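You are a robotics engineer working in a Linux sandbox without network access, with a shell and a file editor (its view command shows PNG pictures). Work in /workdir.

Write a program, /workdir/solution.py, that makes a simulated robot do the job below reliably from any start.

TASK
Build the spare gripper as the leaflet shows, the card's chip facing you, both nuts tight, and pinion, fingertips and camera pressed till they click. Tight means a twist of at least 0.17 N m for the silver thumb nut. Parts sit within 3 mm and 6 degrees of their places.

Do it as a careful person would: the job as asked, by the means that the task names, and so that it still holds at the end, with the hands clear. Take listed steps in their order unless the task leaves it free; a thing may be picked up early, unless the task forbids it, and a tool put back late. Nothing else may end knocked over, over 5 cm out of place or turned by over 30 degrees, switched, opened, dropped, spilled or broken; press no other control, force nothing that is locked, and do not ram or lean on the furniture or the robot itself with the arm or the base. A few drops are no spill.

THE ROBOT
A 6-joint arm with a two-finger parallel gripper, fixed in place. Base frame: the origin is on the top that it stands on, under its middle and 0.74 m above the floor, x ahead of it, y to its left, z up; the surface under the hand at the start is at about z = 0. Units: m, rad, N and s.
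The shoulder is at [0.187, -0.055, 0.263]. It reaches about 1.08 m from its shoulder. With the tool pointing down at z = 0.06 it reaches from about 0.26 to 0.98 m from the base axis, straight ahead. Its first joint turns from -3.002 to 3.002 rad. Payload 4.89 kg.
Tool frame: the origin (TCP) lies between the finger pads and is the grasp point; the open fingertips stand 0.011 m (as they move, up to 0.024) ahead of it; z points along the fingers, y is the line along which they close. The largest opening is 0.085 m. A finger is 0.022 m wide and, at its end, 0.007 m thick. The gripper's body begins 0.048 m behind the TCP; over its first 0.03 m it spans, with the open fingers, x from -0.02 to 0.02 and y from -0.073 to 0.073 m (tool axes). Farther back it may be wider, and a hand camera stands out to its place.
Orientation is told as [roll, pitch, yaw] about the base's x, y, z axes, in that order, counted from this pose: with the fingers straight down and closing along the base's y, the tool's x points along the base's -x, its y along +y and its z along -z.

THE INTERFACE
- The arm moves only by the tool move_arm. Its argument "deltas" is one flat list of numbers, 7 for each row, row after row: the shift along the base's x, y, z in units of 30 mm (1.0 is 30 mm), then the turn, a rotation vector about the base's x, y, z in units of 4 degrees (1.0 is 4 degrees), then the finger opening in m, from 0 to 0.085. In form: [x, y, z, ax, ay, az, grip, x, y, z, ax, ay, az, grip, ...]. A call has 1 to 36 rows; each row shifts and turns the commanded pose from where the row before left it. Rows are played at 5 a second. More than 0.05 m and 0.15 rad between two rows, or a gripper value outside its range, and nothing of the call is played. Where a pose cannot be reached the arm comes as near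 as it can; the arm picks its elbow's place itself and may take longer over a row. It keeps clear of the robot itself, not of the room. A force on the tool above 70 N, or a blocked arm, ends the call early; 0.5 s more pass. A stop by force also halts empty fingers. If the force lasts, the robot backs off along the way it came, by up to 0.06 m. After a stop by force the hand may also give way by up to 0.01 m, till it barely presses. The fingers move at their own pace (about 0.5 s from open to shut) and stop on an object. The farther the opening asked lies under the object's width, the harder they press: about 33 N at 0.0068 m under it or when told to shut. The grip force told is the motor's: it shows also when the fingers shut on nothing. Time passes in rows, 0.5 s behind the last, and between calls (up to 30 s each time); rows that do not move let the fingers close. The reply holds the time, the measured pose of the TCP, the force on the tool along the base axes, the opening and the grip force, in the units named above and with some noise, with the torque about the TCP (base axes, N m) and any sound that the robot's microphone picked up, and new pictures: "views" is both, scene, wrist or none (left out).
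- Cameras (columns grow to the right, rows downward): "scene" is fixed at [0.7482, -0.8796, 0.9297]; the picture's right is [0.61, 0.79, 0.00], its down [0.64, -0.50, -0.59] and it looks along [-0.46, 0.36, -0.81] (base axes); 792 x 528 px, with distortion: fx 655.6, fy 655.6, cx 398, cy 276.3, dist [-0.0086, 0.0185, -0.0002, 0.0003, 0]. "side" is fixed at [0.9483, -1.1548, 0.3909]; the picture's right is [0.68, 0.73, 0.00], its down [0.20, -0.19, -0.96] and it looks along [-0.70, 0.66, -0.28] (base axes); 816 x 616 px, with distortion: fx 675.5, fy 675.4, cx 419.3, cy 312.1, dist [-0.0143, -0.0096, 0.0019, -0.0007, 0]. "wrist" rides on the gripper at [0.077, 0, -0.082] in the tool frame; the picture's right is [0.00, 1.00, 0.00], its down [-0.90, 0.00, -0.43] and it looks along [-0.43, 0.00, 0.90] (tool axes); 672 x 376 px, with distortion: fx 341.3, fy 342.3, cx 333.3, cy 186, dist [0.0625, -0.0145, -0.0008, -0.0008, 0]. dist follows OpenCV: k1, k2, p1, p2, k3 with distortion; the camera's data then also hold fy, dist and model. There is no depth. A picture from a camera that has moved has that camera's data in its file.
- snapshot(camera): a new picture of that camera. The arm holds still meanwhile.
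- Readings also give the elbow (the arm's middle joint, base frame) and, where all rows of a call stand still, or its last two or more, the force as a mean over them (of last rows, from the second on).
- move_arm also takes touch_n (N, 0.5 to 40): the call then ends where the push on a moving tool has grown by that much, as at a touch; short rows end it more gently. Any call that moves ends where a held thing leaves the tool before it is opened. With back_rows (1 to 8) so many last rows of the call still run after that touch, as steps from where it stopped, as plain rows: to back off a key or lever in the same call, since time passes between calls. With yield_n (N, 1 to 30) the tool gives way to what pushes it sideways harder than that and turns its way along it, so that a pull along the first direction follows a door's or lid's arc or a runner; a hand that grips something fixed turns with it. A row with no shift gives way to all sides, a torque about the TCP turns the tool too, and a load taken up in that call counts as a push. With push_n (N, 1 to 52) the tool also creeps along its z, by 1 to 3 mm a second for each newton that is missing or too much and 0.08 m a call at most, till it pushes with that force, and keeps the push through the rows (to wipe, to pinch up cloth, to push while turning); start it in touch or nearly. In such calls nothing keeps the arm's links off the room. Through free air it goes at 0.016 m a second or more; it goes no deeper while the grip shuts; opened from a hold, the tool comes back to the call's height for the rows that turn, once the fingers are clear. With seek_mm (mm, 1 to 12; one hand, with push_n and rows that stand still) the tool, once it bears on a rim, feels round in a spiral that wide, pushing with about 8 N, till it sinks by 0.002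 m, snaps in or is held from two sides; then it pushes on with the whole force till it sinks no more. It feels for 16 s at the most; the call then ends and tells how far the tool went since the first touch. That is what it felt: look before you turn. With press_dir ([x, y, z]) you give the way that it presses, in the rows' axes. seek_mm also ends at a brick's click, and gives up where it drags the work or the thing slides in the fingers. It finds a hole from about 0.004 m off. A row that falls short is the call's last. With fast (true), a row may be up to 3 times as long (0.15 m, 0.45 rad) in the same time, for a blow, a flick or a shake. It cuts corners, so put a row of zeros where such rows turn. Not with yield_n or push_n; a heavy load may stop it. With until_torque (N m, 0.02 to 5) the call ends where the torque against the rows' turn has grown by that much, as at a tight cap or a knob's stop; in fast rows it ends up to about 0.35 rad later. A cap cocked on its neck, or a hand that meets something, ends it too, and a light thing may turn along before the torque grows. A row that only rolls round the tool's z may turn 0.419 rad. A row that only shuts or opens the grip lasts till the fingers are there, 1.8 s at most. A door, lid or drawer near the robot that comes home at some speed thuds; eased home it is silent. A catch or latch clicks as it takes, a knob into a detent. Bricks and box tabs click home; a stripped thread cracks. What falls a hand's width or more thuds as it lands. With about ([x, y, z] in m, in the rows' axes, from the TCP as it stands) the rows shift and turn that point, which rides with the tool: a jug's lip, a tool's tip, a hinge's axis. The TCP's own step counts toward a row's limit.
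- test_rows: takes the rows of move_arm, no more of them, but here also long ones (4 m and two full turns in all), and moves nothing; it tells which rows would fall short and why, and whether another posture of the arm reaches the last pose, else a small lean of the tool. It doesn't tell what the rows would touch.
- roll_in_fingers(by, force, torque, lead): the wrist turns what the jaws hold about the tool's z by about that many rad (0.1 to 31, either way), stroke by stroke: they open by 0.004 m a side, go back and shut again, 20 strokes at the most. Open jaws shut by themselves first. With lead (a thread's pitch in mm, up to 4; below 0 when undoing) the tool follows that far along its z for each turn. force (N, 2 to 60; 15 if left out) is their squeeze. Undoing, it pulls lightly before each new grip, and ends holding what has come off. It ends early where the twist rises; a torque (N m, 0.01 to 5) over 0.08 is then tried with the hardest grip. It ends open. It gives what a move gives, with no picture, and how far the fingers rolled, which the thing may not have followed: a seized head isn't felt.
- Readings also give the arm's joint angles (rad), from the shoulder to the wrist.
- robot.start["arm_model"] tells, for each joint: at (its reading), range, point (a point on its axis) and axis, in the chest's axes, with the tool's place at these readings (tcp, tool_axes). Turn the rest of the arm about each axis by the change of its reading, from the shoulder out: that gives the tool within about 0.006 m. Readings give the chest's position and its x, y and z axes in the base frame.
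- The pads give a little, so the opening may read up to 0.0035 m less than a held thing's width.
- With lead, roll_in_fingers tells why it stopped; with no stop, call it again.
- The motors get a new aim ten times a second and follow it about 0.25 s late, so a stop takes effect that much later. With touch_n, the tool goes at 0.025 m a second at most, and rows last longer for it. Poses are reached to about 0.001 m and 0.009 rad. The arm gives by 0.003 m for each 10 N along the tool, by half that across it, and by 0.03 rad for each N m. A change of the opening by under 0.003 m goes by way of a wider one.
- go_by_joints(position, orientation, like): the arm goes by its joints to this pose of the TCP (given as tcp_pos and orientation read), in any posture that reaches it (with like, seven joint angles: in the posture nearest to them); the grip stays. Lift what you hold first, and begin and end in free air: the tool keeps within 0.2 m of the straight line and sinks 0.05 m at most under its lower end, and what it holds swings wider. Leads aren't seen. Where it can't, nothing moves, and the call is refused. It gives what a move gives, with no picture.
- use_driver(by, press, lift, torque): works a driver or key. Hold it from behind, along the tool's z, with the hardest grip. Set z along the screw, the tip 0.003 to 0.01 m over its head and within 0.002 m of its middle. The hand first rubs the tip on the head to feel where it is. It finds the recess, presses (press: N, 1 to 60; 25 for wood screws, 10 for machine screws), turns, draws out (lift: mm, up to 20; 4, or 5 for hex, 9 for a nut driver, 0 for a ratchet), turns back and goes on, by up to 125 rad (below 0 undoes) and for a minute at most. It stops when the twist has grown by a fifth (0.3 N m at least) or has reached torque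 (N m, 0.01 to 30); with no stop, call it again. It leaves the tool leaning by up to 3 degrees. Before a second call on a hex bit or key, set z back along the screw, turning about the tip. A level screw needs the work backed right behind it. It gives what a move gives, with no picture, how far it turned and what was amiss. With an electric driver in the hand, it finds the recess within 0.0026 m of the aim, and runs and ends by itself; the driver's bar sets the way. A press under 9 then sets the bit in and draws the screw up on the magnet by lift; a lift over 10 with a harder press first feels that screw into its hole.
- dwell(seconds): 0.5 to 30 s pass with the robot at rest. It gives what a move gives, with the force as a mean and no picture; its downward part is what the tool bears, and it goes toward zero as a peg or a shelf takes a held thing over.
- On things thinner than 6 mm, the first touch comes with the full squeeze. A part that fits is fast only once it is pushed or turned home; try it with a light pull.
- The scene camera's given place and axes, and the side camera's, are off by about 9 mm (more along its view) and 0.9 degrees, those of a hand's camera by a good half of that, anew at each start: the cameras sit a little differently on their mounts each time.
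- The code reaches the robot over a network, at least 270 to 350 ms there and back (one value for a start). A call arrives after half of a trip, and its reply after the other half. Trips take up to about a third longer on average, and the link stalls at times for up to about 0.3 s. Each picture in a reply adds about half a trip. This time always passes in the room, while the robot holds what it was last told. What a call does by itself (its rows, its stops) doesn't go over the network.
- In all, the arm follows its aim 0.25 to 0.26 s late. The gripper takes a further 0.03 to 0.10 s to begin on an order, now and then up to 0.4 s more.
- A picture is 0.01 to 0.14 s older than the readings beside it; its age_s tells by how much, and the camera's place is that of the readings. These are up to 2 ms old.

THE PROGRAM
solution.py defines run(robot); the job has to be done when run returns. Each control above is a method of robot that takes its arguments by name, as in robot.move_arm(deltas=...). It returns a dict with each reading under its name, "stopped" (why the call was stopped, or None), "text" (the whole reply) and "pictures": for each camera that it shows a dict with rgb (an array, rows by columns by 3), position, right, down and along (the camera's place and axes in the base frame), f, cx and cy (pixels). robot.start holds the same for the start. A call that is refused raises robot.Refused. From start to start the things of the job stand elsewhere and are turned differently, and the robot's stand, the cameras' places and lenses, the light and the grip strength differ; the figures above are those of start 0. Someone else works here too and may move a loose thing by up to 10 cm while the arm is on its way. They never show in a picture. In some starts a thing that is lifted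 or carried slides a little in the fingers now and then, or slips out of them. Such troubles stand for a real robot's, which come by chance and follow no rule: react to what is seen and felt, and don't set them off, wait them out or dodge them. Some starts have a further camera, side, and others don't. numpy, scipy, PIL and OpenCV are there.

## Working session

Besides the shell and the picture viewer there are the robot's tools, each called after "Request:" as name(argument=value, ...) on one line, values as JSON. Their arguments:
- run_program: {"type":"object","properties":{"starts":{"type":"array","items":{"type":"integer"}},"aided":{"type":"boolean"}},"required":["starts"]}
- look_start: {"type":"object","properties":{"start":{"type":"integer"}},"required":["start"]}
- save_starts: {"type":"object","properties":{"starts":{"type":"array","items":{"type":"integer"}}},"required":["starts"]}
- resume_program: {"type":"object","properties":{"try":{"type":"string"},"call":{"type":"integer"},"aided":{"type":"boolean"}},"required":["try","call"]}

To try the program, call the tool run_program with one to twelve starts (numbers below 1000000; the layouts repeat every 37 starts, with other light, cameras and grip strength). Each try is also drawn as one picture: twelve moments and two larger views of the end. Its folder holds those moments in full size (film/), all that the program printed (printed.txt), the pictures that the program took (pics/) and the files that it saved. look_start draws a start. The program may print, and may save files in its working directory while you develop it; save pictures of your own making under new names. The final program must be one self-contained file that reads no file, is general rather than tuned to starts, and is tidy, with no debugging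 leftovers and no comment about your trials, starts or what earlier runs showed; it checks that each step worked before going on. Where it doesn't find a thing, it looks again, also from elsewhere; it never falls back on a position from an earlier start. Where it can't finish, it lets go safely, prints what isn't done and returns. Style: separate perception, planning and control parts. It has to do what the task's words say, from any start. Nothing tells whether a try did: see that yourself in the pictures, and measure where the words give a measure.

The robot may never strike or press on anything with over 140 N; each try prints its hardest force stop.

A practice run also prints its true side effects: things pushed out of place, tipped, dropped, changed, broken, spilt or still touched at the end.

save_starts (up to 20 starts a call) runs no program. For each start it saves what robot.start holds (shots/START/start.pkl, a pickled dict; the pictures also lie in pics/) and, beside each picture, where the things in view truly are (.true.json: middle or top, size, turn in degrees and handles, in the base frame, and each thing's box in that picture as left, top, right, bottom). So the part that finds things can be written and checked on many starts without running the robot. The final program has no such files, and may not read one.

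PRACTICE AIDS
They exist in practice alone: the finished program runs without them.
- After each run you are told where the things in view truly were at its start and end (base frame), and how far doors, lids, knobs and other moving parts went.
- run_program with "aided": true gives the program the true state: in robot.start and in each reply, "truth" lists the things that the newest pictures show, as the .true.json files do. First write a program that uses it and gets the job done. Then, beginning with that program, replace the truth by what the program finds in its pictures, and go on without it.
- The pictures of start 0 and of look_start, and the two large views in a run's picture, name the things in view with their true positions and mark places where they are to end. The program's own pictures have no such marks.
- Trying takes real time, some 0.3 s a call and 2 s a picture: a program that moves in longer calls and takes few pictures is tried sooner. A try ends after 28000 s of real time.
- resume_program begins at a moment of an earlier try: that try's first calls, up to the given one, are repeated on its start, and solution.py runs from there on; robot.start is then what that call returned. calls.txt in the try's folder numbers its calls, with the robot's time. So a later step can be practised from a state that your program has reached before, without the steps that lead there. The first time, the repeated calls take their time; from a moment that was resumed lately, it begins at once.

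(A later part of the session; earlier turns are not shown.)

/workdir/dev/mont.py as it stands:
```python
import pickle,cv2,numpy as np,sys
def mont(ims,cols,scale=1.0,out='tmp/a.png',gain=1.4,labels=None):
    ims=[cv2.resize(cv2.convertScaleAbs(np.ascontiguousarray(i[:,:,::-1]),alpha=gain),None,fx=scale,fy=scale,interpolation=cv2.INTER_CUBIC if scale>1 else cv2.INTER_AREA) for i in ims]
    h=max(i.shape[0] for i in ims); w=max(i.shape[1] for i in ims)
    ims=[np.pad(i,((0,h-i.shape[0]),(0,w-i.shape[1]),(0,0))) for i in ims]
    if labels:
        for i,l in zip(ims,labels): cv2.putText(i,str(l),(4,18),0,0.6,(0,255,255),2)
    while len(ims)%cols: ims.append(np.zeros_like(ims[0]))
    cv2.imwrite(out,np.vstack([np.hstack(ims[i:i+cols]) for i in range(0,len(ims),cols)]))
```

```bash
cd /workdir; cat src/60_arm.py src/65_lookout.py
```

```text
# ======================================================================================
# Control: the arm
# ======================================================================================

GIVE = np.array([0.15, 0.15, 0.3]) * MM  # how far each newton bends the downward tool aside


class Trouble(Exception):
    """The job can't be finished."""


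class Hindered(Exception):
    """A move didn't get through, or a grip didn't take; it may be tried anew."""


class Lost(Exception):
    """A part is no longer where it was known to be; it should be near this place."""

    def __init__(self, place):
        self.place = np.array(place)


class Arm:
    """Moves the arm by rows, and keeps track of the pose that those rows have commanded."""

    def __init__(self, robot, world):
        self.robot, self.world = robot, world
        self.reply = robot.start
        self.model = ArmModel(robot.start)
        self.aim = self.tool
        self.doubt = 1.0
        self.asked_opening = WIDE_OPEN
        self.held = None  # the grip on the part in the hand
        self.wary = False  # a move has been stopped, so loads are carried high
        self.fastened = False  # a nut was felt to get tight, or a catch heard to take and not to come loose

    @property
    def tool(self):
        turn = Rotation.from_euler("xyz", self.reply["orientation"]).as_rotvec()
        return pose(self.reply["tcp_pos"], turn) @ FINGERS_DOWN

    @property
    def opening(self):
        return self.reply["opening"]

    @property
    def force(self):
        return np.array(self.reply.get("mean force", self.reply["force"]))

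    @property
    def stop(self):
        """Why the last call ended early, if it did."""
        return self.reply["stopped"] or ("a pose was out of reach" if "out of reach" in self.reply["text"] else "")

    @property
    def part(self):
        return self.held.part_at(self.tool)

    def carried(self, tool):
        """The hand, and what it holds, at a pose."""
        if self.held:
            return hand_at(tool, self.held.width) + [self.held.part_at(tool)]
        return hand_at(tool, self.asked_opening)

    def _call(self, control, **arguments):
        try:
            self.reply = control(**arguments)
        except self.robot.Refused as refusal:
            raise Hindered(refusal) from None
        trace_reply(self.reply)  # DEV
        for line in self.reply["text"].splitlines():
            for sound in re.findall("snap|pop", line) if line.startswith("heard") else ():
                self.fastened = sound == "snap"

    def _deltas(self, poses):
        rows = [[*(end[:3, 3] - start[:3, 3]) / 0.03, *turn_between(start, end) / (4 * DEG), self.asked_opening]
                for start, end in zip([self.aim] + poses, poses)]
        return [float(number) for row in rows for number in row]

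    def _track(self):
        """Brings the aim toward what the readings tell of it; they lie about half a millimetre apart."""
        load = self.force if norm(self.force) > 2.5 else np.zeros(3)
        error = self.tool[:3, 3] - GIVE * load - self.aim[:3, 3]
        gain = 1.0 if norm(error) > 3 * MM else self.doubt / (self.doubt + 1)
        self.doubt = min(1.0, self.doubt * (1 - gain) + 0.15) if gain < 1 else 1.0
        self.aim = shifted(self.aim, gain * error)
        if norm(turn_between(self.aim, self.tool)) > 0.015:
            self.aim[:3, :3] = self.tool[:3, :3]

    def play(self, poses, still=0, picture=False, **options):
        """Runs through the poses, then stands for some rows. True if nothing stopped the arm."""
        poses = list(poses)
        poses += [poses[-1] if poses else self.aim] * (still + picture)
        while poses:
            batch, poses = poses[:36], poses[36:]
            views = "wrist" if picture and not poses else "none"
            self._call(self.robot.move_arm, deltas=self._deltas(batch), views=views, **options)
            self.aim = batch[-1]
            if self.stop or "push_n" in options:
                self.doubt = 1e3
                break
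        self._track()
        if self.held and (self.opening < 0.3 * self.held.width or "left the tool" in self.stop):
            place, self.held = self.part.middle, None
            raise Lost(place)
        return not self.stop

    @property
    def stride(self):
        return 0.025 if self.held else 0.04

    def move(self, target, **options):
        return self.play(course([self.aim, target], 5 * MM if "touch_n" in options else self.stride), **options)

    def above(self, tool):
        """The pose over this one at which the hand is clear: with a load just so, else over everything."""
        if self.held and not self.wary:
            return overhead(tool, self.carried(tool), CARRY_LEVEL, self.world.things)
        return overhead(tool, self.carried(tool), self.world.ceiling, self.world.scenery)

    def rise(self, **options):
        if not self.move(self.above(self.aim), **options):
            raise Hindered(self.stop)

    def can_travel(self, target):
        """Asks the robot whether it could travel to the pose, and rise again a little nearer to its base."""
        across = crossing(self.model, self.world, self.aim, target, self.above)
        down = [blend(across[-1], target, share) for share in np.linspace(0, 1, 9)]
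        inward = -5 * MM * unit(target[:3, 3] * (1, 1, 0))
        poses = across[::1 + len(across) // 16] + down + [shifted(tool, inward) for tool in down[::-1]]
        try:
            return "fall short" not in self.robot.test_rows(deltas=self._deltas(poses))["text"]
        except self.robot.Refused:
            return False

    def travel(self, target, opening=None, **options):
        """Up, across and down to the target; empty fingers take the given opening once they are clear."""
        if opening is not None and self.above(self.aim)[2, 3] > self.aim[2, 3] + 0.01:
            self.rise()
        self.asked_opening = self.asked_opening if opening is None else opening
        across = crossing(self.model, self.world, self.aim, target, self.above)
        poses = [step for stops in ([self.aim, across[0]], across, [across[-1], target])
                 for step in course(stops, self.stride, softly=abs(stops[-1] - target).max() < 0.01)]
        if not self.play(poses, **options):
            raise Hindered(self.stop)

    def settle(self, target, point=(0, 0, 0), within=0.35 * MM):
        """Small moves till a point that rides with the tool is where the target would have it."""
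        for _ in range(4):
            error = apply(target, point) - apply(self.tool, point)
            if norm(error[:2]) < within and abs(error[2]) < 0.7 * MM:
                break
            if not self.play([shifted(self.aim, 0.75 * error)], touch_n=6):
                break

    def set_opening(self, opening, **options):
        self.asked_opening = float(np.clip(opening, 0.0, WIDE_OPEN))
        self.play([], still=3, **options)

    def let_go(self, gap):
        self.held = None
        self.set_opening(self.opening + 2 * gap)

    def lower(self, way, force):
        """Goes slowly down till it touches. True if it did."""
        return not self.play([raised(self.aim, -drop) for drop in np.arange(2 * MM, way + MM, 2 * MM)], touch_n=force)

    def push(self, force, rows=5, **options):
        """Pushes downward. Returns how far the tool sank."""
        before = self.tool[2, 3]
        self.play([], still=rows, push_n=force, press_dir=[0.0, 0.0, -1.0], **options)
        return before - self.tool[2, 3]

    def ease(self):
        """Takes the load off the tool without moving what it holds."""
        self.play([], still=3)
        for _ in range(4):
            if norm(self.force) < 1.8:
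                break
            self.play([shifted(self.aim, 0.9 * GIVE * self.force)], still=3)

    def screw(self, angle, torque, pitch_mm):
        """Turns what lies between the fingers along its thread, at most till the twist rises to the torque."""
        self._call(self.robot.roll_in_fingers, by=angle, force=15, torque=torque, lead=pitch_mm)
        self.asked_opening = min(WIDE_OPEN, self.opening)
        self.doubt = 1e3
        self._track()
        self.fastened = angle > 0 and "rose to the torque" in self.stop

    def picture(self):
        """The wrist camera's picture of this moment."""
        if "wrist" not in (self.reply.get("pictures") or {}):
            self.play([], picture=True)
        return self.reply["pictures"]["wrist"]


# ======================================================================================
# Control: taking the wrist camera to where it can see
# ======================================================================================

LOOSE = {COVER: 1, HOLDER: 1, FINGER: 2, MOTOR: 1, PINION: 1, SPACER: 2, STOP: 2, CAMERA: 1, TIP: 2, RACK: 2,
         NUT: 2, ROLLER: 2}
WORK_RADIUS = 0.5  # the kit lies this near to the housing
LEDGES = (5, 34, 48, 62, 72, 82)  # the heights (mm) at which a fallen part can come to lie on the housing
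PLUMB = 25.5 * DEG  # with the tool leaning so, the wrist camera looks straight down
DOWNWARD = [(yaw * DEG, lean) for lean in (PLUMB, PLUMB / 2, 0) for yaw in (0, -180, -90)]
ASLANT = [(yaw * DEG, lean) for lean in (0, PLUMB / 2) for yaw in (-90, -180, 0)]
# Points in the housing's frame from over which the whole work area is seen, and others between them.
STATIONS = [(-0.08, -0.28), (0.13, -0.33), (0.13, -0.11), (0.13, 0.11), (0.13, 0.33), (-0.04, 0.2)]
FURTHER_STATIONS = [(-0.08, 0.12), (0.03, 0.3), (0.12, 0.2), (0.16, 0), (0.1, -0.22), (0.03, -0.4), (-0.08, -0.15)]


class Lookout:
    """Takes pictures from fitting places, and tells the world what they show."""

    def __init__(self, arm, world, start):
        self.arm, self.world = arm, world
        scene = View(start["pictures"]["scene"])
        self.bench_middle = scene.points_at(scene.centre, 0.0)[0]
        self.mount = inverse(arm.tool) @ View(start["pictures"]["wrist"]).told
        self.correction = np.eye(4)

    @property
    def work_area(self):
        return Zone(self.world.housing.middle, WORK_RADIUS)

    def look(self):
        picture = self.arm.picture()
        return View(picture, hand_at(self.arm.tool, self.arm.opening)[:1], self.correction)

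    def look_in_hand(self):
        """The present view, in the tool's frame."""
        view = View(self.arm.picture(), hand_at(np.eye(4), self.arm.opening)[:1])
        view.camera = self.mount @ self.correction
        return view

    def look_at_load(self):
        """Three views in the tool's frame, a little apart and clear of the work."""
        high, views = raised(self.arm.above(self.arm.aim), 0.01), []
        self.arm.move(high)
        for aside in (-5 * MM, 5 * MM, 0.0):
            self.arm.move(high @ pose((aside, aside, 0)), picture=True)
            views.append(self.look_in_hand())
        return views

    def look_at(self, target, distance, angles):
        """A list of one view of a point, with the first of the yaws and leans that the arm can take; or of none."""
        for tool in viewpoints(self.arm.model, self.mount, np.array(target), distance, angles, self.world.things):
            if self.arm.can_travel(tool):
                self.arm.travel(tool, WIDE_OPEN, picture=True)
                return [self.look()]
        return []

    def look_round(self, target, distance=0.19, leans=(-15 * DEG, 0, 15 * DEG)):
        """Views of a point from three sides, the side that is nearest for the wrist first."""
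        sides = np.array([30, -80, -190]) * DEG + np.arctan2(target[1], target[0]) + 67 * DEG
        backward = self.arm.model.spin(self.arm.aim, tool_pose(self.arm.aim[:3, 3], sides[1])) > 0
        return [view for side in (sides[::-1] if backward else sides) for view in self.look_at(
            target, distance, [(side + off * DEG, lean) for lean in leans for off in (0, -25, 25)])]

    def look_over(self, stations, angles):
        return [view for x, y in stations
                for view in self.look_at(apply(self.world.housing.frame, (x, y, 0)), 0.34, angles)]

    def calibrate(self, housing, views, reaches):
        """Fits the housing, and with it how the wrist camera really sits on its mount."""
        housing = fit(housing, views, self.world.loose, camera_freedom=CAMERA_PLAY, reaches=reaches)
        self.correction = inverse(views[0].told) @ views[0].camera
        return housing

    def find_housing(self):
        """Finds the housing, and returns views from all round it."""
        for shift in ((0, 0), (0, 0.25), (0, -0.25), (0.2, 0), (-0.15, 0), (0.1, 0.1), (0.1, -0.1)):
            views = self.look_at(self.bench_middle + (*shift, 0), 0.48, DOWNWARD)
            found = detect(HOUSING, views, [], Zone(self.bench_middle, 1.0), least=0.3)
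            if not found:
                continue
            housing = self.calibrate(found[0], views, (6, 4, 3, 2))
            for yaw, aside in ((0, -0.07), (0, 0.07), (-60, 0), (-120, 0), (-180, 0.05), (-240, 0)):
                views += self.look_at(apply(housing.frame, (0, aside, 0.055)), 0.215, [(yaw * DEG, 0)])
                housing = self.calibrate(housing, views, (25, 6, 3, 2))
            ways = [fit(housing.at(housing.frame @ upright(0, 0, 0, yaw)), views, reaches=(2,)) for yaw in (0, np.pi)]
            housing = self.calibrate(likeliest(ways, views), views, (3, 2, 1.5))
            trace("housing", housing.frame[:3, 3] / MM, yaw_of(housing.frame) / MM, [support(housing, [v]) for v in views])  # DEV
            if len(views) > 3 and support(housing, views) > 0.5:
                self.world.housing = housing
                return views
            self.correction = np.eye(4)
        raise Trouble("the housing was not found")

    def survey(self):
        """Finds the housing, the leaflet and the loose parts."""
        world = self.world
        near = self.find_housing()
        views = self.look_at(apply(world.housing.frame, (-0.17, -0.03, 0)), 0.5, DOWNWARD)
        world.leaflets = find_leaflet(views, world.housing)
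        views += self.look_over(STATIONS, DOWNWARD)
        world.housing = self.calibrate(world.housing, near + views, (6, 4, 3, 2, 1.5, 1.5))
        world.leaflets = find_leaflet(views, world.housing) or world.leaflets
        if not self.find_parts(views):
            trace("SECOND ROUND", [t.kind.name[:4] for t in world.loose])  # DEV
            views += self.look_over(FURTHER_STATIONS, ASLANT)
            self.find_parts(views)
        trace("survey", world.housing.frame[:2, 3] / MM, yaw_of(world.housing.frame) / MM, len(world.loose), [f"{t.kind.name[:4]}{support(t, views, world.things):.2f}" for t in world.loose + world.leaflets])  # DEV
        for view in near: keep("housing", view, [world.housing])  # DEV
        for view in views: keep("survey", view, world.things)  # DEV

    def find_parts(self, views):
        """Adds the parts that are still missing from the world. True if none is missing now."""
        world, complete = self.world, True
        for kind, count in LOOSE.items():
            missing = count - sum(thing.kind is kind for thing in world.loose)
            found = detect(kind, views, world.things, self.work_area, missing) if missing else []
            complete &= len(found) == missing
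            world.loose += filled_holder(found[0], views, world.things) if found and kind is HOLDER else found
        return complete

    def search(self, kind, place):
        """Looks for a part that is not among the known ones, near a place first, and adds it to the world."""
        spot = np.array([place[0], place[1], 0.005])
        near = Zone(spot, 0.2)
        if not ((kind in SLOTS and self.find_in_holder(kind))
                or self.find_on_bench(kind, self.look_at(spot, 0.3, DOWNWARD), near)
                or self.find_on_bench(kind, self.look_round(spot, 0.24), near)
                or self.find_on_bench(kind, self.look_over(STATIONS, DOWNWARD), self.work_area)
                or self.find_askew(kind, spot)
                or self.find_on_bench(kind, self.look_over(FURTHER_STATIONS, ASLANT), self.work_area)
                or self.find_askew(kind, self.world.housing.middle)):
            raise Trouble(f"the {kind.name} was not found")

    def find_on_bench(self, kind, views, zone):
        """Adds a part to the world that the views show lying on the bench, in a zone. False if there is none."""
        self.review(views, Zone(zone.middle, 0.13))
        for view in views: keep("search", view, [Thing(kind, pose(zone.middle))], self.world.things)  # DEV
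        return any(map(self.examine, detect(kind, views, self.world.things, zone, 2, kind.rests, least=0.4)))

    def find_askew(self, kind, place):
        """Adds a part to the world that lies on or against something near a place. False if there is none."""
        known = self.world.things
        views = self.look_round(np.array([place[0], place[1], 0.05]), 0.22)
        rests = [raised(rest, level * MM) for level in LEDGES for rest in kind.rests]
        found = detect(kind, views, known, Zone(place, 0.12), 1, rests, least=0.45, askew=True)
        self.world.loose += [righted(part, views, known) for part in found]
        trace("  ASKEW", kind.name, [(t.middle / MM, t.frame[2, :3], support(t, views, known)) for t in found])  # DEV
        for view in views: keep("askew", view, found or [Thing(kind, pose(place))], known)  # DEV
        return bool(found)

    def review(self, views, zone):
        """Takes a closer look at the loose parts in a zone that the views don't show where they were."""
        world = self.world
        for part in [thing for thing in world.loose if zone.holds(thing.middle) and thing.kind not in (HOLDER, *SLOTS)]:
            if support(fit(part, views, world.things), views, world.things, unseen=1.0) < 0.25:
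                trace("  REVIEW", part.kind.name, part.middle / MM)  # DEV
                world.loose.remove(part)
                self.examine(part, 0.12)

    def find_in_holder(self, kind):
        """Adds the card or the bracket to the world if it stands in the holder, which may have been moved."""
        world = self.world
        holder = next((thing for thing in world.loose if thing.kind is HOLDER), None)
        place = (holder or world.housing).middle
        views = self.look_round(place + (0, 0, 0.02)) if holder else []
        if holder is None or support(fit(holder, views, world.things), views, world.things) < 0.4:
            inmates = [thing for thing in world.loose if holder and thing.kind in SLOTS and overlap(thing, holder)]
            world.loose = [thing for thing in world.loose if thing is not holder and thing not in inmates]
            self.search(HOLDER, place)
            holder = world.loose[-1]
            world.loose += [in_slot(holder, inmate.kind) for inmate in inmates]
            views = self.look_round(holder.middle + (0, 0, 0.02))
        part = refit(in_slot(holder, kind), views, world.things)
        trace("  in holder", kind.name, support(part, views, world.things))  # DEV
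        for view in views: keep("holder", view, [part], world.things)  # DEV
        if support(part, views, world.things) < 0.35:
            return False
        world.loose.append(part)
        return True

    def examine(self, guess, radius=0.03):
        """Adds a part to the world as close views from all round show it. False if they don't bear it out."""
        known = self.world.things
        views = self.look_round(guess.middle)
        found = detect(guess.kind, views, known, Zone(guess.middle, radius), 1, guess.kind.rests, least=0.45)
        self.world.loose += [righted(part, views, known) for part in found]
        trace("  examine", guess.kind.name, guess.middle / MM, guess.frame[2, :3], [(t.middle / MM, t.frame[2, :3], support(t, views, known)) for t in found])  # DEV
        for view in views: keep("examine", view, found or [guess], known)  # DEV
        return bool(found)
```

```bash
cd /workdir; cat src/70_job.py
```

```text
# ======================================================================================
# Control: the job
# ======================================================================================

MOVES_PER_STEP = 24
SEATED = 1.5 * MM  # a part that is felt to stand no higher than this is home
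ENTERED = 3 * MM  # a part that has gone this far down its pin stays on it
SLIDE_ALLOWED = 1.3 * MM
OFFSETS = (0, 2.5, -2.5, 5, -5, 0, 7.5, -7.5)  # where (mm) to feel for a hole, miss after miss, in the plane of the pads


class Builder:
    """Takes the steps in their order; each is checked, and tried anew where it failed."""

    def __init__(self, robot):
        self.world = World()
        self.arm = Arm(robot, self.world)
        self.lookout = Lookout(self.arm, self.world, robot.start)
        self.tried = []  # the tool poses at which, in this step, the fingers have gone for a part
        self.misses = 0  # how often the part in the hand has failed to go in
        self.has_slid = False  # the part in the hand has moved between the pads
        self.missing = None  # where to look first for the step's part, if it has gone astray

    def build(self):
        self.lookout.survey()
        for step in STEPS:
            self.mount(step)
        self.inspect()

    def mount(self, step):
        if step.name in self.world.done: return  # DEV
        checkpoint(self, step.name)  # DEV
        self.arm.fastened, self.tried, self.misses, hindrances = False, [], 0, 0
        for _ in range(MOVES_PER_STEP):
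            self.arm.wary = hindrances > 0
            try:
                if self.arm.held:
                    self.deliver(step)
                elif self.missing is not None:
                    self.find_again(step)
                elif self.misses and step.base:
                    self.remount(step.base)
                else:
                    self.fetch(step)
            except Lost as lost:
                trace("LOST", lost.place / MM)  # DEV
                self.missing = lost.place
            except Hindered:
                trace("HINDERED", __import__("sys").exc_info()[1], self.arm.tool[:3, 3] / MM)  # DEV
                hindrances += 1
                if hindrances > 3:
                    raise
            if step.name in self.world.done:
                return
        raise Trouble(f"the {step.name} would not go into its place")

    def remount(self, name):
        """Makes sure that a mounted part is still in its place, and puts it back if it is not."""
        step = next(step for step in STEPS if step.name == name)
        self.world.done.remove(name)
        self.missing = self.world.goal(step).middle
        self.mount(step)
        self.misses = 0

    # ---- picking up

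    def first_in_reach(self, stances, shunned=()):
        """The first of the stances that the arm can travel to, and that is like none of the shunned poses; or None."""
        shunned = list(shunned)
        for stance in itertools.islice(stances, 600):
            if not any(alike(stance.tool, tool, 12 * MM, 7 * DEG) for tool in shunned):
                if self.arm.can_travel(stance.tool):
                    return stance
                shunned.append(stance.tool)
        return None

    def find_again(self, step):
        """Finds a part that has gone astray; it may have fallen into its own place."""
        if norm((self.missing - self.world.goal(step).middle)[:2]) < 0.02:
            self.accept(step, self.views_of(step))
        else:
            self.lookout.search(step.kind, self.missing)
            self.missing = None

    def fetch(self, step):
        """Picks up a part for the step."""
        arm = self.arm
        if not any(thing.kind is step.kind for thing in self.world.loose):
            self.lookout.search(step.kind, apply(self.world.housing.frame, (0.1, 0, 0)))
        pick = (self.first_in_reach(picks_for(arm.model, self.world, step), self.tried)
                or self.first_in_reach(picks_for(arm.model, self.world, step)))
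        if pick is None:
            raise Trouble(f"the {step.kind.name} can't be gripped where it lies")
        self.tried.append(pick.tool)
        trace(step.name, "pick", pick.part.middle / MM, "w", pick.grip.width / MM, "yaw", yaw_of(pick.tool) / DEG, "lean", lean_of(pick.tool) / DEG, pick.grip.merit, pick.merit)  # DEV
        try:
            self.grasp(pick)
        except Lost:
            self.world.loose.remove(pick.site.part)
            raise
        self.world.loose.remove(pick.site.part)
        self.misses, self.has_slid = 0, False
        if step.kind in SLOTS and slant_of(arm.part.frame) < 20 * DEG:
            arm.move(shifted(arm.aim, 18 * MM * arm.part.frame[:3, 2]))
        arm.rise(picture=True)

    def sight(self, part, sure):
        """The part as the present picture shows it. It counts as lost if it should be seen and is not."""
        view, things = self.lookout.look(), self.world.things
        seen = refit(part, [view], things)
        mark = support(seen, [view], things, unseen=None)
        trace("  sight", (seen.middle - part.middle) / MM, mark)  # DEV
        keep("sight", view, [seen], things)  # DEV
        if mark is not None and mark < sure:
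            raise Lost(part.middle)
        return seen if mark is not None and mark > 0.35 else part

    def grasp(self, pick):
        """Comes down round a part, looking at it on the way, and closes on it."""
        arm, grip = self.arm, pick.grip
        arm.travel(arm.above(pick.tool), pick.opening, picture=True)
        part = self.sight(pick.part, 0.3)
        hover = part.corners[:, 2].max() + 0.012 - lowest(hand_at(pick.tool, pick.opening))
        for height in (hover, 0.0):
            tool = raised(part.frame @ grip.tool, height)
            if not arm.move(tool, touch_n=6, picture=height > 0) and arm.tool[2, 3] > tool[2, 3] + 1.5 * MM:
                arm.rise()
                raise Lost(part.middle)
            if height == 0:
                arm.settle(tool, within=0.7 * MM)
            part = self.sight(part, 0.15)
        arm.set_opening(0.0)
        trace("  closed", arm.opening / MM, arm.force)  # DEV
        if abs(arm.opening - grip.width) > 3.5 * MM:
            arm.set_opening(pick.opening)
            raise Lost(part.middle)
        arm.held = grip.as_seen(arm.tool, part)

    def grip_has_changed(self):
        """Checks how the part lies in the hand. If it has moved, this is noted, and the hand is clear of the work."""
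        arm, before, start = self.arm, self.arm.held, self.arm.aim
        part, pivot = before.part_at(np.eye(4)), before.pivot_at(np.eye(4))
        views = [self.lookout.look_in_hand()]
        keep("hold", views[0], [part])  # DEV
        if find_slid(part, views, pivot) or (part.kind is CARD and chip_is_opposite(part, views)):
            views = self.lookout.look_at_load()
            slid = find_slid(part, views, pivot)
            trace("  SUSPECT", part.kind.name, slid is not None)  # DEV
            for view in views: keep("load", view, [slid or part])  # DEV
            if slid:
                arm.held, self.has_slid = before.as_seen(np.eye(4), slid), True
                trace("  SLID", (inverse(arm.held.tool) @ before.tool)[:3, 3] / MM, turn_between(before.tool, arm.held.tool) / DEG, support(slid, views))  # DEV
            if part.kind is CARD and chip_is_opposite(slid or part, views):
                arm.held = arm.held.turned_round()
                trace("  card turned round")  # DEV
            if arm.held is before:
                arm.move(start, touch_n=5, picture=True)
        return arm.held is not before

    # ---- putting down

    def deliver(self, step):
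        """Takes the held part to its place; where this grip doesn't allow that, to a free spot for a new grip."""
        arm = self.arm
        self.grip_has_changed()
        sites = list(targets(self.world, step))
        if step.kind.stands and self.misses + self.has_slid >= (1 if step.base else 2):
            sites = sites[1:]
        put = self.first_in_reach(puts_for(arm.model, self.world, sites, arm.held))
        if put is None:
            raise Trouble(f"the {step.kind.name} can't be put down as it is held")
        trace("  put", "goal" if put.site.step else "BENCH", put.part.frame[2, :3], "yaw", yaw_of(put.tool) / DEG, "lean", lean_of(put.tool) / DEG, put.merit)  # DEV
        arm.travel(arm.above(put.tool), picture=True)
        if self.grip_has_changed():
            return
        if put.site.step:
            self.insert(step, put)
        else:
            self.set_down(put.tool)
            raise Lost(put.part.middle)

    def set_down(self, tool):
        """Lowers the held part onto the bench, which it meets a little under this pose, and lets go."""
        arm = self.arm
        if arm.move(raised(tool, 4 * MM), touch_n=4):
            arm.lower(SET_DOWN_DROP + 8 * MM, 2)
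        arm.ease()
        arm.let_go(3 * MM)
        arm.move(raised(arm.aim, 0.04), touch_n=6)

    def insert(self, step, put):
        """Lines the held part up over its place, presses it home and lets go. It stays held if it won't go in."""
        arm, world = self.arm, self.world
        foot = inverse(arm.held.tool)[:3, 3]
        slide = self.measure_slide(step.side, [self.lookout.look()]) if step.side else np.zeros(3)
        goal = world.goal(step)
        aside = OFFSETS[self.misses % len(OFFSETS)] * MM * unit(np.cross(put.tool[:3, 1], (0, 0, 1)))
        mouth = shifted(put.tool, slide + aside + (0, 0, (step.depth + 3) * MM))
        arm.move(mouth, touch_n=5, picture=True)
        if self.grip_has_changed():
            return
        arm.settle(mouth, foot)
        arm.fastened = False
        if not self.press_home(step, goal):
            self.misses += 1
            arm.ease()
            arm.rise(picture=True)
            return
        arm.ease()
        if step.side:
            self.slide_home(step)
        arm.let_go(PUT_GAP)
        self.missing = goal.middle
        if step.fixing == "screws":
            self.tighten(step, THREAD_LENGTH)
        else:
            arm.move(raised(arm.aim, 0.06), picture=True)
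        self.accept(step, [self.lookout.look()])

    def press_home(self, step, goal):
        """Lowers the held part and feels for its place. True if it has gone in, or too far to be pulled off."""
        arm = self.arm
        seat = goal.frame[2, 3] + (THREAD_LENGTH if step.fixing == "screws" else 0.0)

        def gap():
            return lowest([arm.part]) - seat if step.kind.reversible else arm.part.frame[2, 3] - seat

        arm.lower(gap() + 3 * MM, 4)
        trace("  touch", gap() / MM, arm.force, arm.fastened)  # DEV
        for _ in range(4):
            if arm.push(8) < MM or gap() < 0.5 * MM:
                break
        trace("  push", gap() / MM, arm.force, arm.fastened)  # DEV
        if gap() > SEATED:
            arm.push(10, seek_mm=3)
            trace("  seek", gap() / MM, arm.force, arm.fastened, arm.reply["stopped"])  # DEV
        if step.fixing == "clicks" and not arm.fastened and abs(gap()) < 4 * MM:
            arm.push(14)
            trace("  harder", gap() / MM, arm.force, arm.fastened)  # DEV
        is_centred = norm((arm.part.frame - goal.frame)[:2, 3]) < 3.2 * MM
        if arm.fastened or (is_centred and -2 * SEATED < gap() < (step.depth * MM - ENTERED if step.base else SEATED)):
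            return True
        views, things = [self.lookout.look()], self.world.things
        seen = find_on_seat(goal, step.depth * MM, views, things)
        trace("  by sight", (seen.frame[2, 3] - seat) / MM, support(seen, views, things), support(arm.part, views, things))  # DEV
        keep("pressed", views[0], [seen], things)  # DEV
        is_low = abs(seen.frame[2, 3] - seat) < max(2.5, 0.25 * step.depth) * MM
        return is_low and support(seen, views, things) > max(0.55, support(arm.part, views, things) - 0.1)

    def upright_hand(self, step, height, opening):
        """The upright tool pose on the axis of the step's part, with the fingertips this high over its foot."""
        foot = self.world.goal(step).frame[:3, 3]
        return tool_pose(foot + (0, 0, height + fingertip_lead(opening)), yaw_of(self.arm.aim))

    def tighten(self, step, height):
        """Screws down a nut that stands so high over its seat, till it is tight."""
        arm, width = self.arm, np.ptp(NUT.shape.corners[:, 0])
        seated = self.upright_hand(step, 8 * MM, width)
        tool = raised(seated, height)
        if lean_of(arm.aim) > 3 * DEG or norm(arm.aim[:3, 3] - tool[:3, 3]) > 0.012:
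            arm.travel(raised(tool, 0.025), width + 10 * MM)
        arm.move(tool, touch_n=6)
        arm.settle(tool)
        for _ in range(8):
            arm.screw(25, NUT_TORQUE, THREAD_PITCH_MM)
            height = arm.tool[2, 3] - seated[2, 3]
            trace("  screw", (arm.tool - seated)[:3, 3] / MM, arm.force, arm.reply["stopped"])  # DEV
            if arm.fastened and height > 3 * MM:
                arm.screw(-np.pi, NUT_TORQUE, -THREAD_PITCH_MM)
            elif arm.fastened or height < -3 * MM:
                break
        arm.move(raised(arm.aim, 0.06), picture=True)

    def press_on(self, step):
        """Presses a part with the shut fingers till it clicks."""
        arm = self.arm
        arm.travel(self.upright_hand(step, step.kind.shape.high[2] + 0.015, 0.0), 0.0)
        arm.lower(0.02, 4)
        for force in (15, 25, 35):
            if not arm.fastened:
                arm.push(force)
                trace("  PRESS", force, arm.tool[2, 3] / MM, arm.fastened)  # DEV
        arm.rise()
        if not arm.fastened:
            raise Trouble(f"the {step.name} does not click")

    # ---- checking

    def views_of(self, step):
        return self.lookout.look_round(self.world.goal(step).middle, leans=(0, 15 * DEG))

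    def accept(self, step, views):
        """Counts the step as done if its part is seen in its place; else fastens it, or finds where it is."""
        world = self.world
        if step.side and len(views) > 1:
            self.measure_slide(step.side, views)
        goal, things = world.goal(step), world.things
        part = find_on_seat(goal, step.depth * MM, views, things)
        mark, height = support(part, views, things), part.frame[2, 3] - goal.frame[2, 3]
        trace("  placed", (part.frame - goal.frame)[:3, 3] / MM, mark, len(views), self.arm.fastened)  # DEV
        for view in views: keep("placed", view, [part], things)  # DEV
        if len(views) == 1 and (mark < 0.45 or height > 2 * MM):
            return
        if mark < 0.35:
            self.lookout.search(step.kind, goal.middle)
        elif step.fixing == "clicks" and not self.arm.fastened and height < step.depth * MM - ENTERED / 2:
            return self.press_on(step)
        elif step.fixing == "screws" and not self.arm.fastened and height < THREAD_LENGTH + 2 * MM:
            return self.tighten(step, height)
        elif step.kind is CARD and chip_is_opposite(part, views, things):
            world.loose.append(part.at(part.frame @ upright(0, 0, 0, np.pi)))
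        elif height > 2.5 * MM:
            world.loose.append(part)
        else:
            world.done.append(step.name)
        self.missing = None

    def measure_slide(self, side, views):
        """Notes how far a rack has slid, from what the views show of it and its parts. Returns the change."""
        world, shifts = self.world, []
        things, along = world.things, world.housing.frame[:3, 1]
        for part in world.mounted(side)[:2]:
            pivot = shifted(world.housing.frame, part.middle - world.housing.frame[:3, 3])
            seen = fit(part, views, things, ON_ITS_RUNNER, pivot, reaches=(8, 4, 2, 1.5))
            if support(seen, views, things) > 0.45:
                shifts.append((seen.middle - part.middle) @ along)
        change = np.mean(shifts) if shifts else 0.0
        world.slides[side] += change
        trace("  slide", side, np.array(shifts) / MM, world.slides[side] / MM)  # DEV
        return change * along

    def slide_home(self, step):
        """Moves the held part, and the rack that it slides with, along the runner to its place."""
        arm, world = self.arm, self.world
        world.slides[step.side] = 0.0
        along = world.housing.frame[:3, 1]
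        for _ in range(5):
            way = (world.goal(step).middle - arm.part.middle) @ along
            if abs(way) < 0.4 * MM:
                break
            arm.play([shifted(arm.aim, 0.75 * np.clip(way, -2 * MM, 2 * MM) * along)], touch_n=6)
        world.slides[step.side] = (arm.part.middle - world.goal(step).middle) @ along
        trace("  slid home", way / MM, arm.force)  # DEV

    def inspect(self):
        """Looks the gripper over, and sets right a rack that has slid."""
        world = self.world
        checkpoint(self, "inspect")  # DEV
        for attempt in range(3):
            views = self.lookout.look_round(apply(world.housing.frame, (0, 0, 0.1)), 0.24, (-10 * DEG, 0))
            for side in world.slides:
                self.measure_slide(side, views)
            astray = [step for step in STEPS if step.kind is TIP and abs(world.slides[step.side]) > SLIDE_ALLOWED]
            for view in views: keep("inspect", view, world.things)  # DEV
            if not astray or attempt == 2:
                break
            for step in astray:
                self.nudge(step)
        things = world.things
        for step in STEPS:
            if support(fit(world.goal(step), views, things, ON_ITS_SEAT), views, things, unseen=1.0) < 0.15:
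                world.done.remove(step.name)
        trace("inspect", [f"{t.kind.name[:4]}{support(fit(t, views, world.things, ON_ITS_SEAT), views, world.things, -1):.2f}" for t in world.mounted()])  # DEV

    def nudge(self, step):
        """Takes hold of a mounted part and slides it, with its rack, to its place."""
        arm, world = self.arm, self.world
        site = next(targets(world, step))
        for pick in itertools.islice(transfers(arm.model, world, [site.part], site, FIRM), 1):
            self.grasp(pick)
            self.slide_home(step)
            arm.let_go(PUT_GAP)
            arm.rise()

    def leave(self):
        """Puts down what is still in the hand, and takes the hand away from the work."""
        arm, world = self.arm, self.world
        if arm.held:
            step = next(step for step in STEPS if step.name not in world.done)
            put = self.first_in_reach(puts_for(arm.model, world, list(targets(world, step))[1:], arm.held))
            tool = put.tool if put else shifted(arm.aim, np.r_[world.free_spot(), 0] - arm.part.middle)
            tool = raised(tool, max(0.0, SET_DOWN_DROP - lowest(arm.carried(tool))))
            arm.travel(arm.above(tool))
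            self.set_down(tool)
        if world.housing:
            arm.travel(tool_pose(apply(world.housing.frame, (0.12, 0, 0.28)), yaw_of(arm.aim)))


def run(robot):
    builder = Builder(robot)
    for part_of_job in (builder.build, builder.leave):
        try:
            part_of_job()
        except (Trouble, Hindered, Lost) as trouble:
            print("Stopped:", trouble)
    undone = [step.name for step in STEPS if step.name not in builder.world.done]
    print("Not done: " + ", ".join(undone) if undone else "The gripper is built.")
```

```bash
cd /workdir; cat dev/env2.py; cat dev/devtail.py; cat dev/sub.py; cat tmp/n14.py; cat tmp/n2.py | head -60
```

```text
import sys,pickle,json,glob,time; sys.path.insert(0,'/workdir/dev')
for f in sorted(glob.glob('/workdir/src/*.py')): exec(compile(open(f).read(),f,'exec'))
from mont import mont
np.set_printoptions(precision=1,suppress=True,linewidth=170)
def tool_of(read):
    T=np.eye(4); T[:3,:3]=Rotation.from_euler('xyz',read['orientation']).as_matrix()@FINGERS_DOWN[:3,:3]; T[:3,3]=read['tcp_pos']; return T
def load(path):
    out=[]
    for d in pickle.load(open(path,'rb')):
        r=d['read']; v=View(d['pictures']['wrist'],[Thing(jaws_at(round(r['opening']*1000)),tool_of(r))]); v.tag=d['tag']; out.append(v)
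    return out
def draw(view,things,scale=2,crop=None,gain=1.2,gamma=1.0,others=None,names=False):
    im=(255*(np.clip(view.image,0,255)/255.)**gamma).astype(np.uint8)
    im=cv2.resize(cv2.convertScaleAbs(im,alpha=gain),None,fx=scale,fy=scale,interpolation=cv2.INTER_CUBIC)
    al=[np.zeros((0,2))]
    for t in things:
        _,uv,n=visible_edges(view,t,things if others is None else others); al.append(uv)
        for p in uv: cv2.circle(im,tuple(((p+0.5)*scale*4-2).astype(int)),3,(255,0,255),-1,cv2.LINE_AA,2)
        if names and len(uv): cv2.putText(im,t.kind.name[:6],tuple((uv.max(0)*scale).astype(int)),0,0.5,(255,255,0),1)
    if crop:
        al=np.vstack(al)
        if len(al)==0: return im[:10,:10]
        lo=np.maximum((al.min(0)-crop)*scale,0).astype(int); hi=((al.max(0)+crop)*scale).astype(int); im=im[lo[1]:hi[1],lo[0]:hi[0]]
    return im
NAMES={'gear motor':MOTOR,'teal cover plate':COVER,'blue spacer':SPACER,'steel roller':ROLLER,'red end stop':STOP,'toothed rack':RACK,'orange finger':FINGER,'green circuit card':CARD,'camera bracket':BRACKET,'brass pinion':PINION,'rubber fingertip':TIP}
def truth(s):
    return [Thing(NAMES[t['name']],upright(*t['centre'][:2],t['foot_top_z'][0],t['yaw']*DEG)) for t in json.load(open(f'/workdir/shots/{s}/pics/000_scene.true.json'))['things']]
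KINDS={k.name:k for k in (HOUSING,HOLDER,MOTOR,PINION,SPACER,ROLLER,STOP,RACK,COVER,NUT,BRACKET,CARD,FINGER,TIP,CAMERA,LEAFLET,BASE_PLATE)}
def unstate(s):
    if s[0]=='thing': return Thing(KINDS[s[1]],np.array(s[2]))
    if s[0]=='array': return np.array(s[1])
    if s[0]=='dict': return {k:unstate(x) for k,x in s[1].items()}
    if s[0]=='list': return [unstate(x) for x in s[1]]
    return s[1]
def devpkl(run): return pickle.load(open(f'/workdir/runs/{run}/dev.pkl','rb'))
def kept_view(k):
    p=dict(k['picture'],rgb=cv2.imdecode(np.frombuffer(k['picture']['rgb'],np.uint8),1))
    r=[Thing(jaws_at(round(k['rider'][1]*1000)),k['rider'][0])] if k['rider'] else []
    v=View(p,r); v.camera=k['camera']; v.tag=k['tag']; v.call=k['call']
    v.things=[Thing(KINDS[t[0]],t[1]) for t in k['things']]; v.others=[Thing(KINDS[t[0]],t[1]) for t in k['others']]
    return v
def kept(run,tag=None,lo=0,hi=10**9): return [kept_view(k) for k in devpkl(run)['kept'] if tag in (None,k['tag']) and lo<=k['call']<=hi]
def state(run,name):
    s=devpkl(run)['states'][name]; return {k:unstate(v) for k,v in s['builder'].items()},ArmModel(s['start'])

def world_at(run,name):
    s=devpkl(run)['states'][name]; return World(**{k.replace('scenery','leaflets'):unstate(v) for k,v in s['world'].items()}),ArmModel(s['start'])
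def trace(*a): pass
def keep(*a): pass


# ---- development harness
import pickle as _pickle, time as _time, base64 as _b64, traceback as _tb
_KEPT=[]; _LINES=[]; _CALLS=[0]; _T0=_time.time(); _SHOW=[]
KINDS={k.name:k for k in (HOUSING,HOLDER,MOTOR,PINION,SPACER,ROLLER,STOP,RACK,COVER,NUT,BRACKET,CARD,FINGER,TIP,CAMERA,LEAFLET,BASE_PLATE)}
def _fmt(x):
    if isinstance(x,(float,np.floating)): return f"{x:.2f}"
    if isinstance(x,(list,tuple,np.ndarray)): return "["+" ".join(_fmt(v) if not isinstance(v,(float,np.floating)) or abs(v)<1 else f"{v:.1f}" for v in x)+"]"
    return str(x)
def trace(*a): _LINES.append(f"{_CALLS[0]:4d} "+" ".join(_fmt(x) for x in a))
_PLAIN=('time','tcp_pos','orientation','force','moment','opening','finger_force','joint angles','elbow','chest position','chest axes','mean force','joints allow','stopped in row','hardest press','stops so far')
_REPLIES=[]
def trace_reply(r):
    _REPLIES.append((_CALLS[0],{k:v for k,v in r.items() if k not in('pictures',)}))
    ex=[l[:230] for l in r['text'].split('\n') if not l.startswith(_PLAIN) or (l.startswith('stopped in row') and 'as much as was asked' not in l)]
    if ex: trace("     >",*ex)
def _pack(t): return (t.kind.name,t.frame,getattr(t.kind,'opening',None))
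def keep(tag,view,things,others=()):
    _KEPT.append(dict(tag=tag,call=getattr(view,'call',_CALLS[0]),picture=view.picture,camera=view.camera,rider=getattr(view,'hand',None),things=[_pack(t) for t in things],others=[_pack(t) for t in others]))
_view_init=View.__init__
def _init(self,picture,riders=(),*a,**k):
    _view_init(self,picture,riders,*a,**k); self.call=_CALLS[0]
    self.picture=dict(picture,rgb=cv2.imencode('.png',picture['rgb'])[1].tobytes())
    self.hand=(riders[0].frame,_REPLIES[-1][1]['opening']) if len(riders) else None
View.__init__=_init
_STATES={}
def _state(v):
    if isinstance(v,Thing): return ('thing',v.kind.name,v.frame.tolist())
    if isinstance(v,np.ndarray): return ('array',v.tolist())
    if isinstance(v,dict): return ('dict',{k:_state(x) for k,x in v.items()})
    if isinstance(v,list): return ('list',[_state(x) for x in v])
    return ('plain',float(v) if isinstance(v,np.floating) else v)
def _unstate(s):
    if s[0]=='thing': return Thing(KINDS[s[1]],np.array(s[2]))
    if s[0]=='array': return np.array(s[1])
    if s[0]=='dict': return {k:_unstate(x) for k,x in s[1].items()}
    if s[0]=='list': return [_unstate(x) for x in s[1]]
    return s[1]
def checkpoint(b,name):
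    _STATES[name]=dict(call=_CALLS[0],world={k:_state(v) for k,v in vars(b.world).items()},lookout={k:_state(getattr(b.lookout,k)) for k in('bench_middle','mount','correction')},arm={k:_state(getattr(b.arm,k)) for k in('aim','doubt','asked_opening')},start=_START[0])
class _Counting:
    def __init__(s,robot): s._r=robot; s.start=robot.start; s.Refused=robot.Refused
    def __getattr__(s,n):
        f=getattr(s._r,n)
        def g(**k):
            _CALLS[0]+=1; return f(**k)
        return g
_START=[None]; _run=run; _RESUME=None; _EXPERIMENT=None
def run(robot):
    robot=_Counting(robot)
    try:
        if _RESUME:
            _CALLS[0]=_RESUME['call']; _START[0]=_RESUME['start']
            def resumed(b,robot):
                robot.start=dict(robot.start,**_RESUME['start'])
                b.world=World(**{k:_unstate(v) for k,v in _RESUME['world'].items()}); b.arm=Arm(robot,b.world)
                b.lookout=Lookout.__new__(Lookout); b.lookout.arm=b.arm; b.lookout.world=b.world; b.misses=0; b.tried=[]; b.has_slid=False; b.missing=None
                for part in('lookout','arm'):
                    for k,v in _RESUME[part].items(): setattr(getattr(b,part),k,_unstate(v))
            Builder.__init__=resumed; Lookout.survey=lambda self:None
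        else: _START[0]={k:robot.start[k] for k in('arm_model','chest position')}
        if _EXPERIMENT: _EXPERIMENT(Builder(robot))
        else: _run(robot)
    except Exception:
        trace(_tb.format_exc()); print(_tb.format_exc()[-600:])
    finally:
        trace('real time',_time.time()-_T0,'cpu',_time.process_time(),'rss',__import__('resource').getrusage(0).ru_maxrss//1024)
        open('trace.txt','w').write("\n".join(_LINES)+"\n")
        _pickle.dump(dict(kept=_KEPT,states=_STATES,replies=_REPLIES),open('dev.pkl','wb'))
def sub(f,a,b):
    f='/workdir/src/'+[n for n in sorted(__import__('os').listdir('/workdir/src')) if n.startswith(f)][0] if f[0].isdigit() else f
    s=open(f).read(); assert s.count(a)==1,(f,s.count(a),a); open(f,'w').write(s.replace(a,b))
exec(open('dev/env2.py').read())
views=kept('028_start46','askew',70,80); known=views[0].others; kind=MOTOR; zone=Zone(views[0].things[0].frame[:3,3],0.12)
best=[]
for view in views:
    free = view.bench & ~view.silhouette(view.riders)
    for level in (0,5):
      for rest in kind.rests:
        for guess in suggestions(view, kind, raised(rest,level*MM), zone, free, 4):
            t=fit(guess,[view],known,reaches=(4,2)); s=support(t,[view],known)
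            u=fit(t,views,known,ANYHOW,reaches=(8,6,4,3,2,1.5)); s2=support(u,views,known); best.append((s2,u))
            if norm(guess.middle[:2]-(0.367,-0.632))<0.025: print(view.call,level,guess.middle/MM,guess.frame[:3,2],round(s,2),'->',u.middle/MM,u.frame[:3,2].round(2),round(s2,2),[o.kind.name for o in known if overlap(u,o)])
u=max(best,key=lambda e:e[0])[1]
print([ (colour_share(v,kind,*visible_edges(v,u,known)[1:]), edge_matches(v,u,*visible_edges(v,u,known)[1:]).mean()) for v in views])
mont([draw(v,[u],scale=4,crop=20,gain=1.0,others=known) for v in views],3,gain=1.1)
exec(open('dev/env2.py').read())
H=pickle.load(open('tmp/holds.pkl','rb'))
def rim(view):
    if not hasattr(view,'_rim'):
        m=view.silhouette(view.riders); view._rim=grown(m,2)&grown(~m,2)
    return view._rim
def hand_view(k):
    v=kept_view(k); tool=k['rider'][0]; v.camera=inverse(tool)@v.camera; v.riders=[r.at(np.eye(4)) for r in v.riders]
    v.part=v.things[0].at(inverse(tool)@v.things[0].frame); v.opening=k['rider'][1]; return v
def pivot_of(part,opening):
    loc=apply(part.frame,part.kind.shape.surface_points); lead=fingertip_lead(opening); ins=loc[(abs(loc[:,0])<0.011)&(loc[:,2]<lead)&(abs(loc[:,1])>opening/2-0.003)]
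    return pose((ins.mean(0) if len(ins) else np.array([0,0,lead-0.005]))*(1,0,1))
def guesses2(part,views,pivot,count):
    view=views[0]
    toward = np.rint(5 * unit(view.eye - part.middle) @ part.frame[:3, :3]).astype(int)
    points = apply(inverse(pivot) @ part.frame, sketch(part.kind.shape, tuple(toward)))
    slides = np.array(list(itertools.product(np.arange(-8, 8.1, 0.8), (0,), np.arange(-6, 18.1, 1.0)))) * MM
    swings = np.arange(-20, 21, 2) * DEG
    if not hasattr(view,'_ch'): view._ch={}
    if len(views) not in view._ch:
        c=[v.edge_charts for v in views]; view._ch[len(views)]=(c[0] if len(c)==1 else np.maximum(np.minimum(c[0],c[1]),np.minimum(np.maximum(c[0],c[1]),c[2])))*~rim(view)
    charts=view._ch[len(views)]
    marks = []
    for swing in swings:
        pixels, further = view.pixels_of(apply(pivot, apply(pose(turn=(0, swing, 0)), points)[:, None] + slides[:, None]))
        spots = np.clip(np.rint(pixels).astype(int), 0, view.size - 1)
        marks.append(charts[direction_of((further - pixels) @ ((0, 1), (-1, 0))),spots[...,1],spots[...,0]].mean(1)*(1-0.004*abs(swing)/DEG-0.005*norm(slides)/MM))
    chosen = []
    for index in np.argsort(-np.ravel(marks))[:400]:
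        moved = pose(slides[index % len(slides)], (0, swings[index // len(slides)], 0))
        if all(norm(apply(moved - other, points[0])).max() > 3 * MM for other in chosen):
            chosen.append(moved)
    return [pivot @ moved for moved in chosen[:count]]
def lengths2(views,thing):
    view=views[0]
    _, pixels, normals = visible_edges(view, thing)
    own=~view.read(rim(view),pixels); pixels,normals=pixels[own],normals[own]
    if not len(pixels): return 0.,1.,0.,0.
    step = thing.kind.shape.spacing * view.scale_at(thing.middle)
    lengths = thing.kind.shape.spacing/MM / np.maximum(0, 1 - cdist(pixels, pixels) / step).sum(1)
    m=np.array([edge_matches(v,thing,pixels,normals) for v in views])
    return np.median(m,axis=0)@lengths, lengths.sum(), np.mean([colour_share(v,thing.kind,pixels,normals) for v in views]), m.min(0)@lengths
def cands(part,views,pivot):
    stayed=fit(part,views,(),HELD_FAST,pivot,(3,2,1.5))
    c=[stayed]+[fit(part.at(m@inverse(pivot)@part.frame),views,(),BETWEEN_THE_PADS,m,(3,2,1.5)) for m in [pivot]+guesses2(part,views,pivot,6)]
    return [(t.frame,lengths2(views,t),norm(views[0].pixels_of(t.corners)-views[0].pixels_of(part.corners)).max()) for t in c]
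if __name__=='__main__' and len(sys.argv)>1:
    rng=np.random.default_rng(int(sys.argv[1])); out=[]; t0=time.time()
    hs=[h for h in H if not h['slid']]
    hs=[h for i,h in enumerate(hs) if h['kind'] in('bracket','card','fingertip','camera','finger','pinion','cover','motor') or i%3==0]
    for h in hs[int(sys.argv[1])::2]:
        views=[hand_view(k) for k in h['ks'][:3]]; true=views[2].part; pv=pivot_of(true,views[0].opening)
        for j in range(3):
            d=np.zeros(3) if j==0 else np.array([rng.uniform(-4,4),rng.uniform(-1,5),rng.normal(0,2)]) if j==1 else np.array([rng.uniform(-6,6),rng.uniform(-3,12),rng.uniform(-10,10)])
            mv=pose((d[0]*MM,0,d[1]*MM),(0,d[2]*DEG,0))
            belief=true.at(pv@inverse(mv)@inverse(pv)@true.frame); pb=pv@inverse(mv); pb[:3,:3]=np.eye(3)
            out.append(dict(run=h['run'],call=h['ks'][0]['call'],kind=h['kind'],j=j,d=d,true=true.frame,belief=belief.frame,pivot=pb,multi=cands(belief,views,pb),single=cands(belief,views[1+j%2:2+j%2],pb)))
    pickle.dump(out,open(f'tmp/n2_{sys.argv[1]}.pkl','wb')); print(len(out),time.time()-t0)
```

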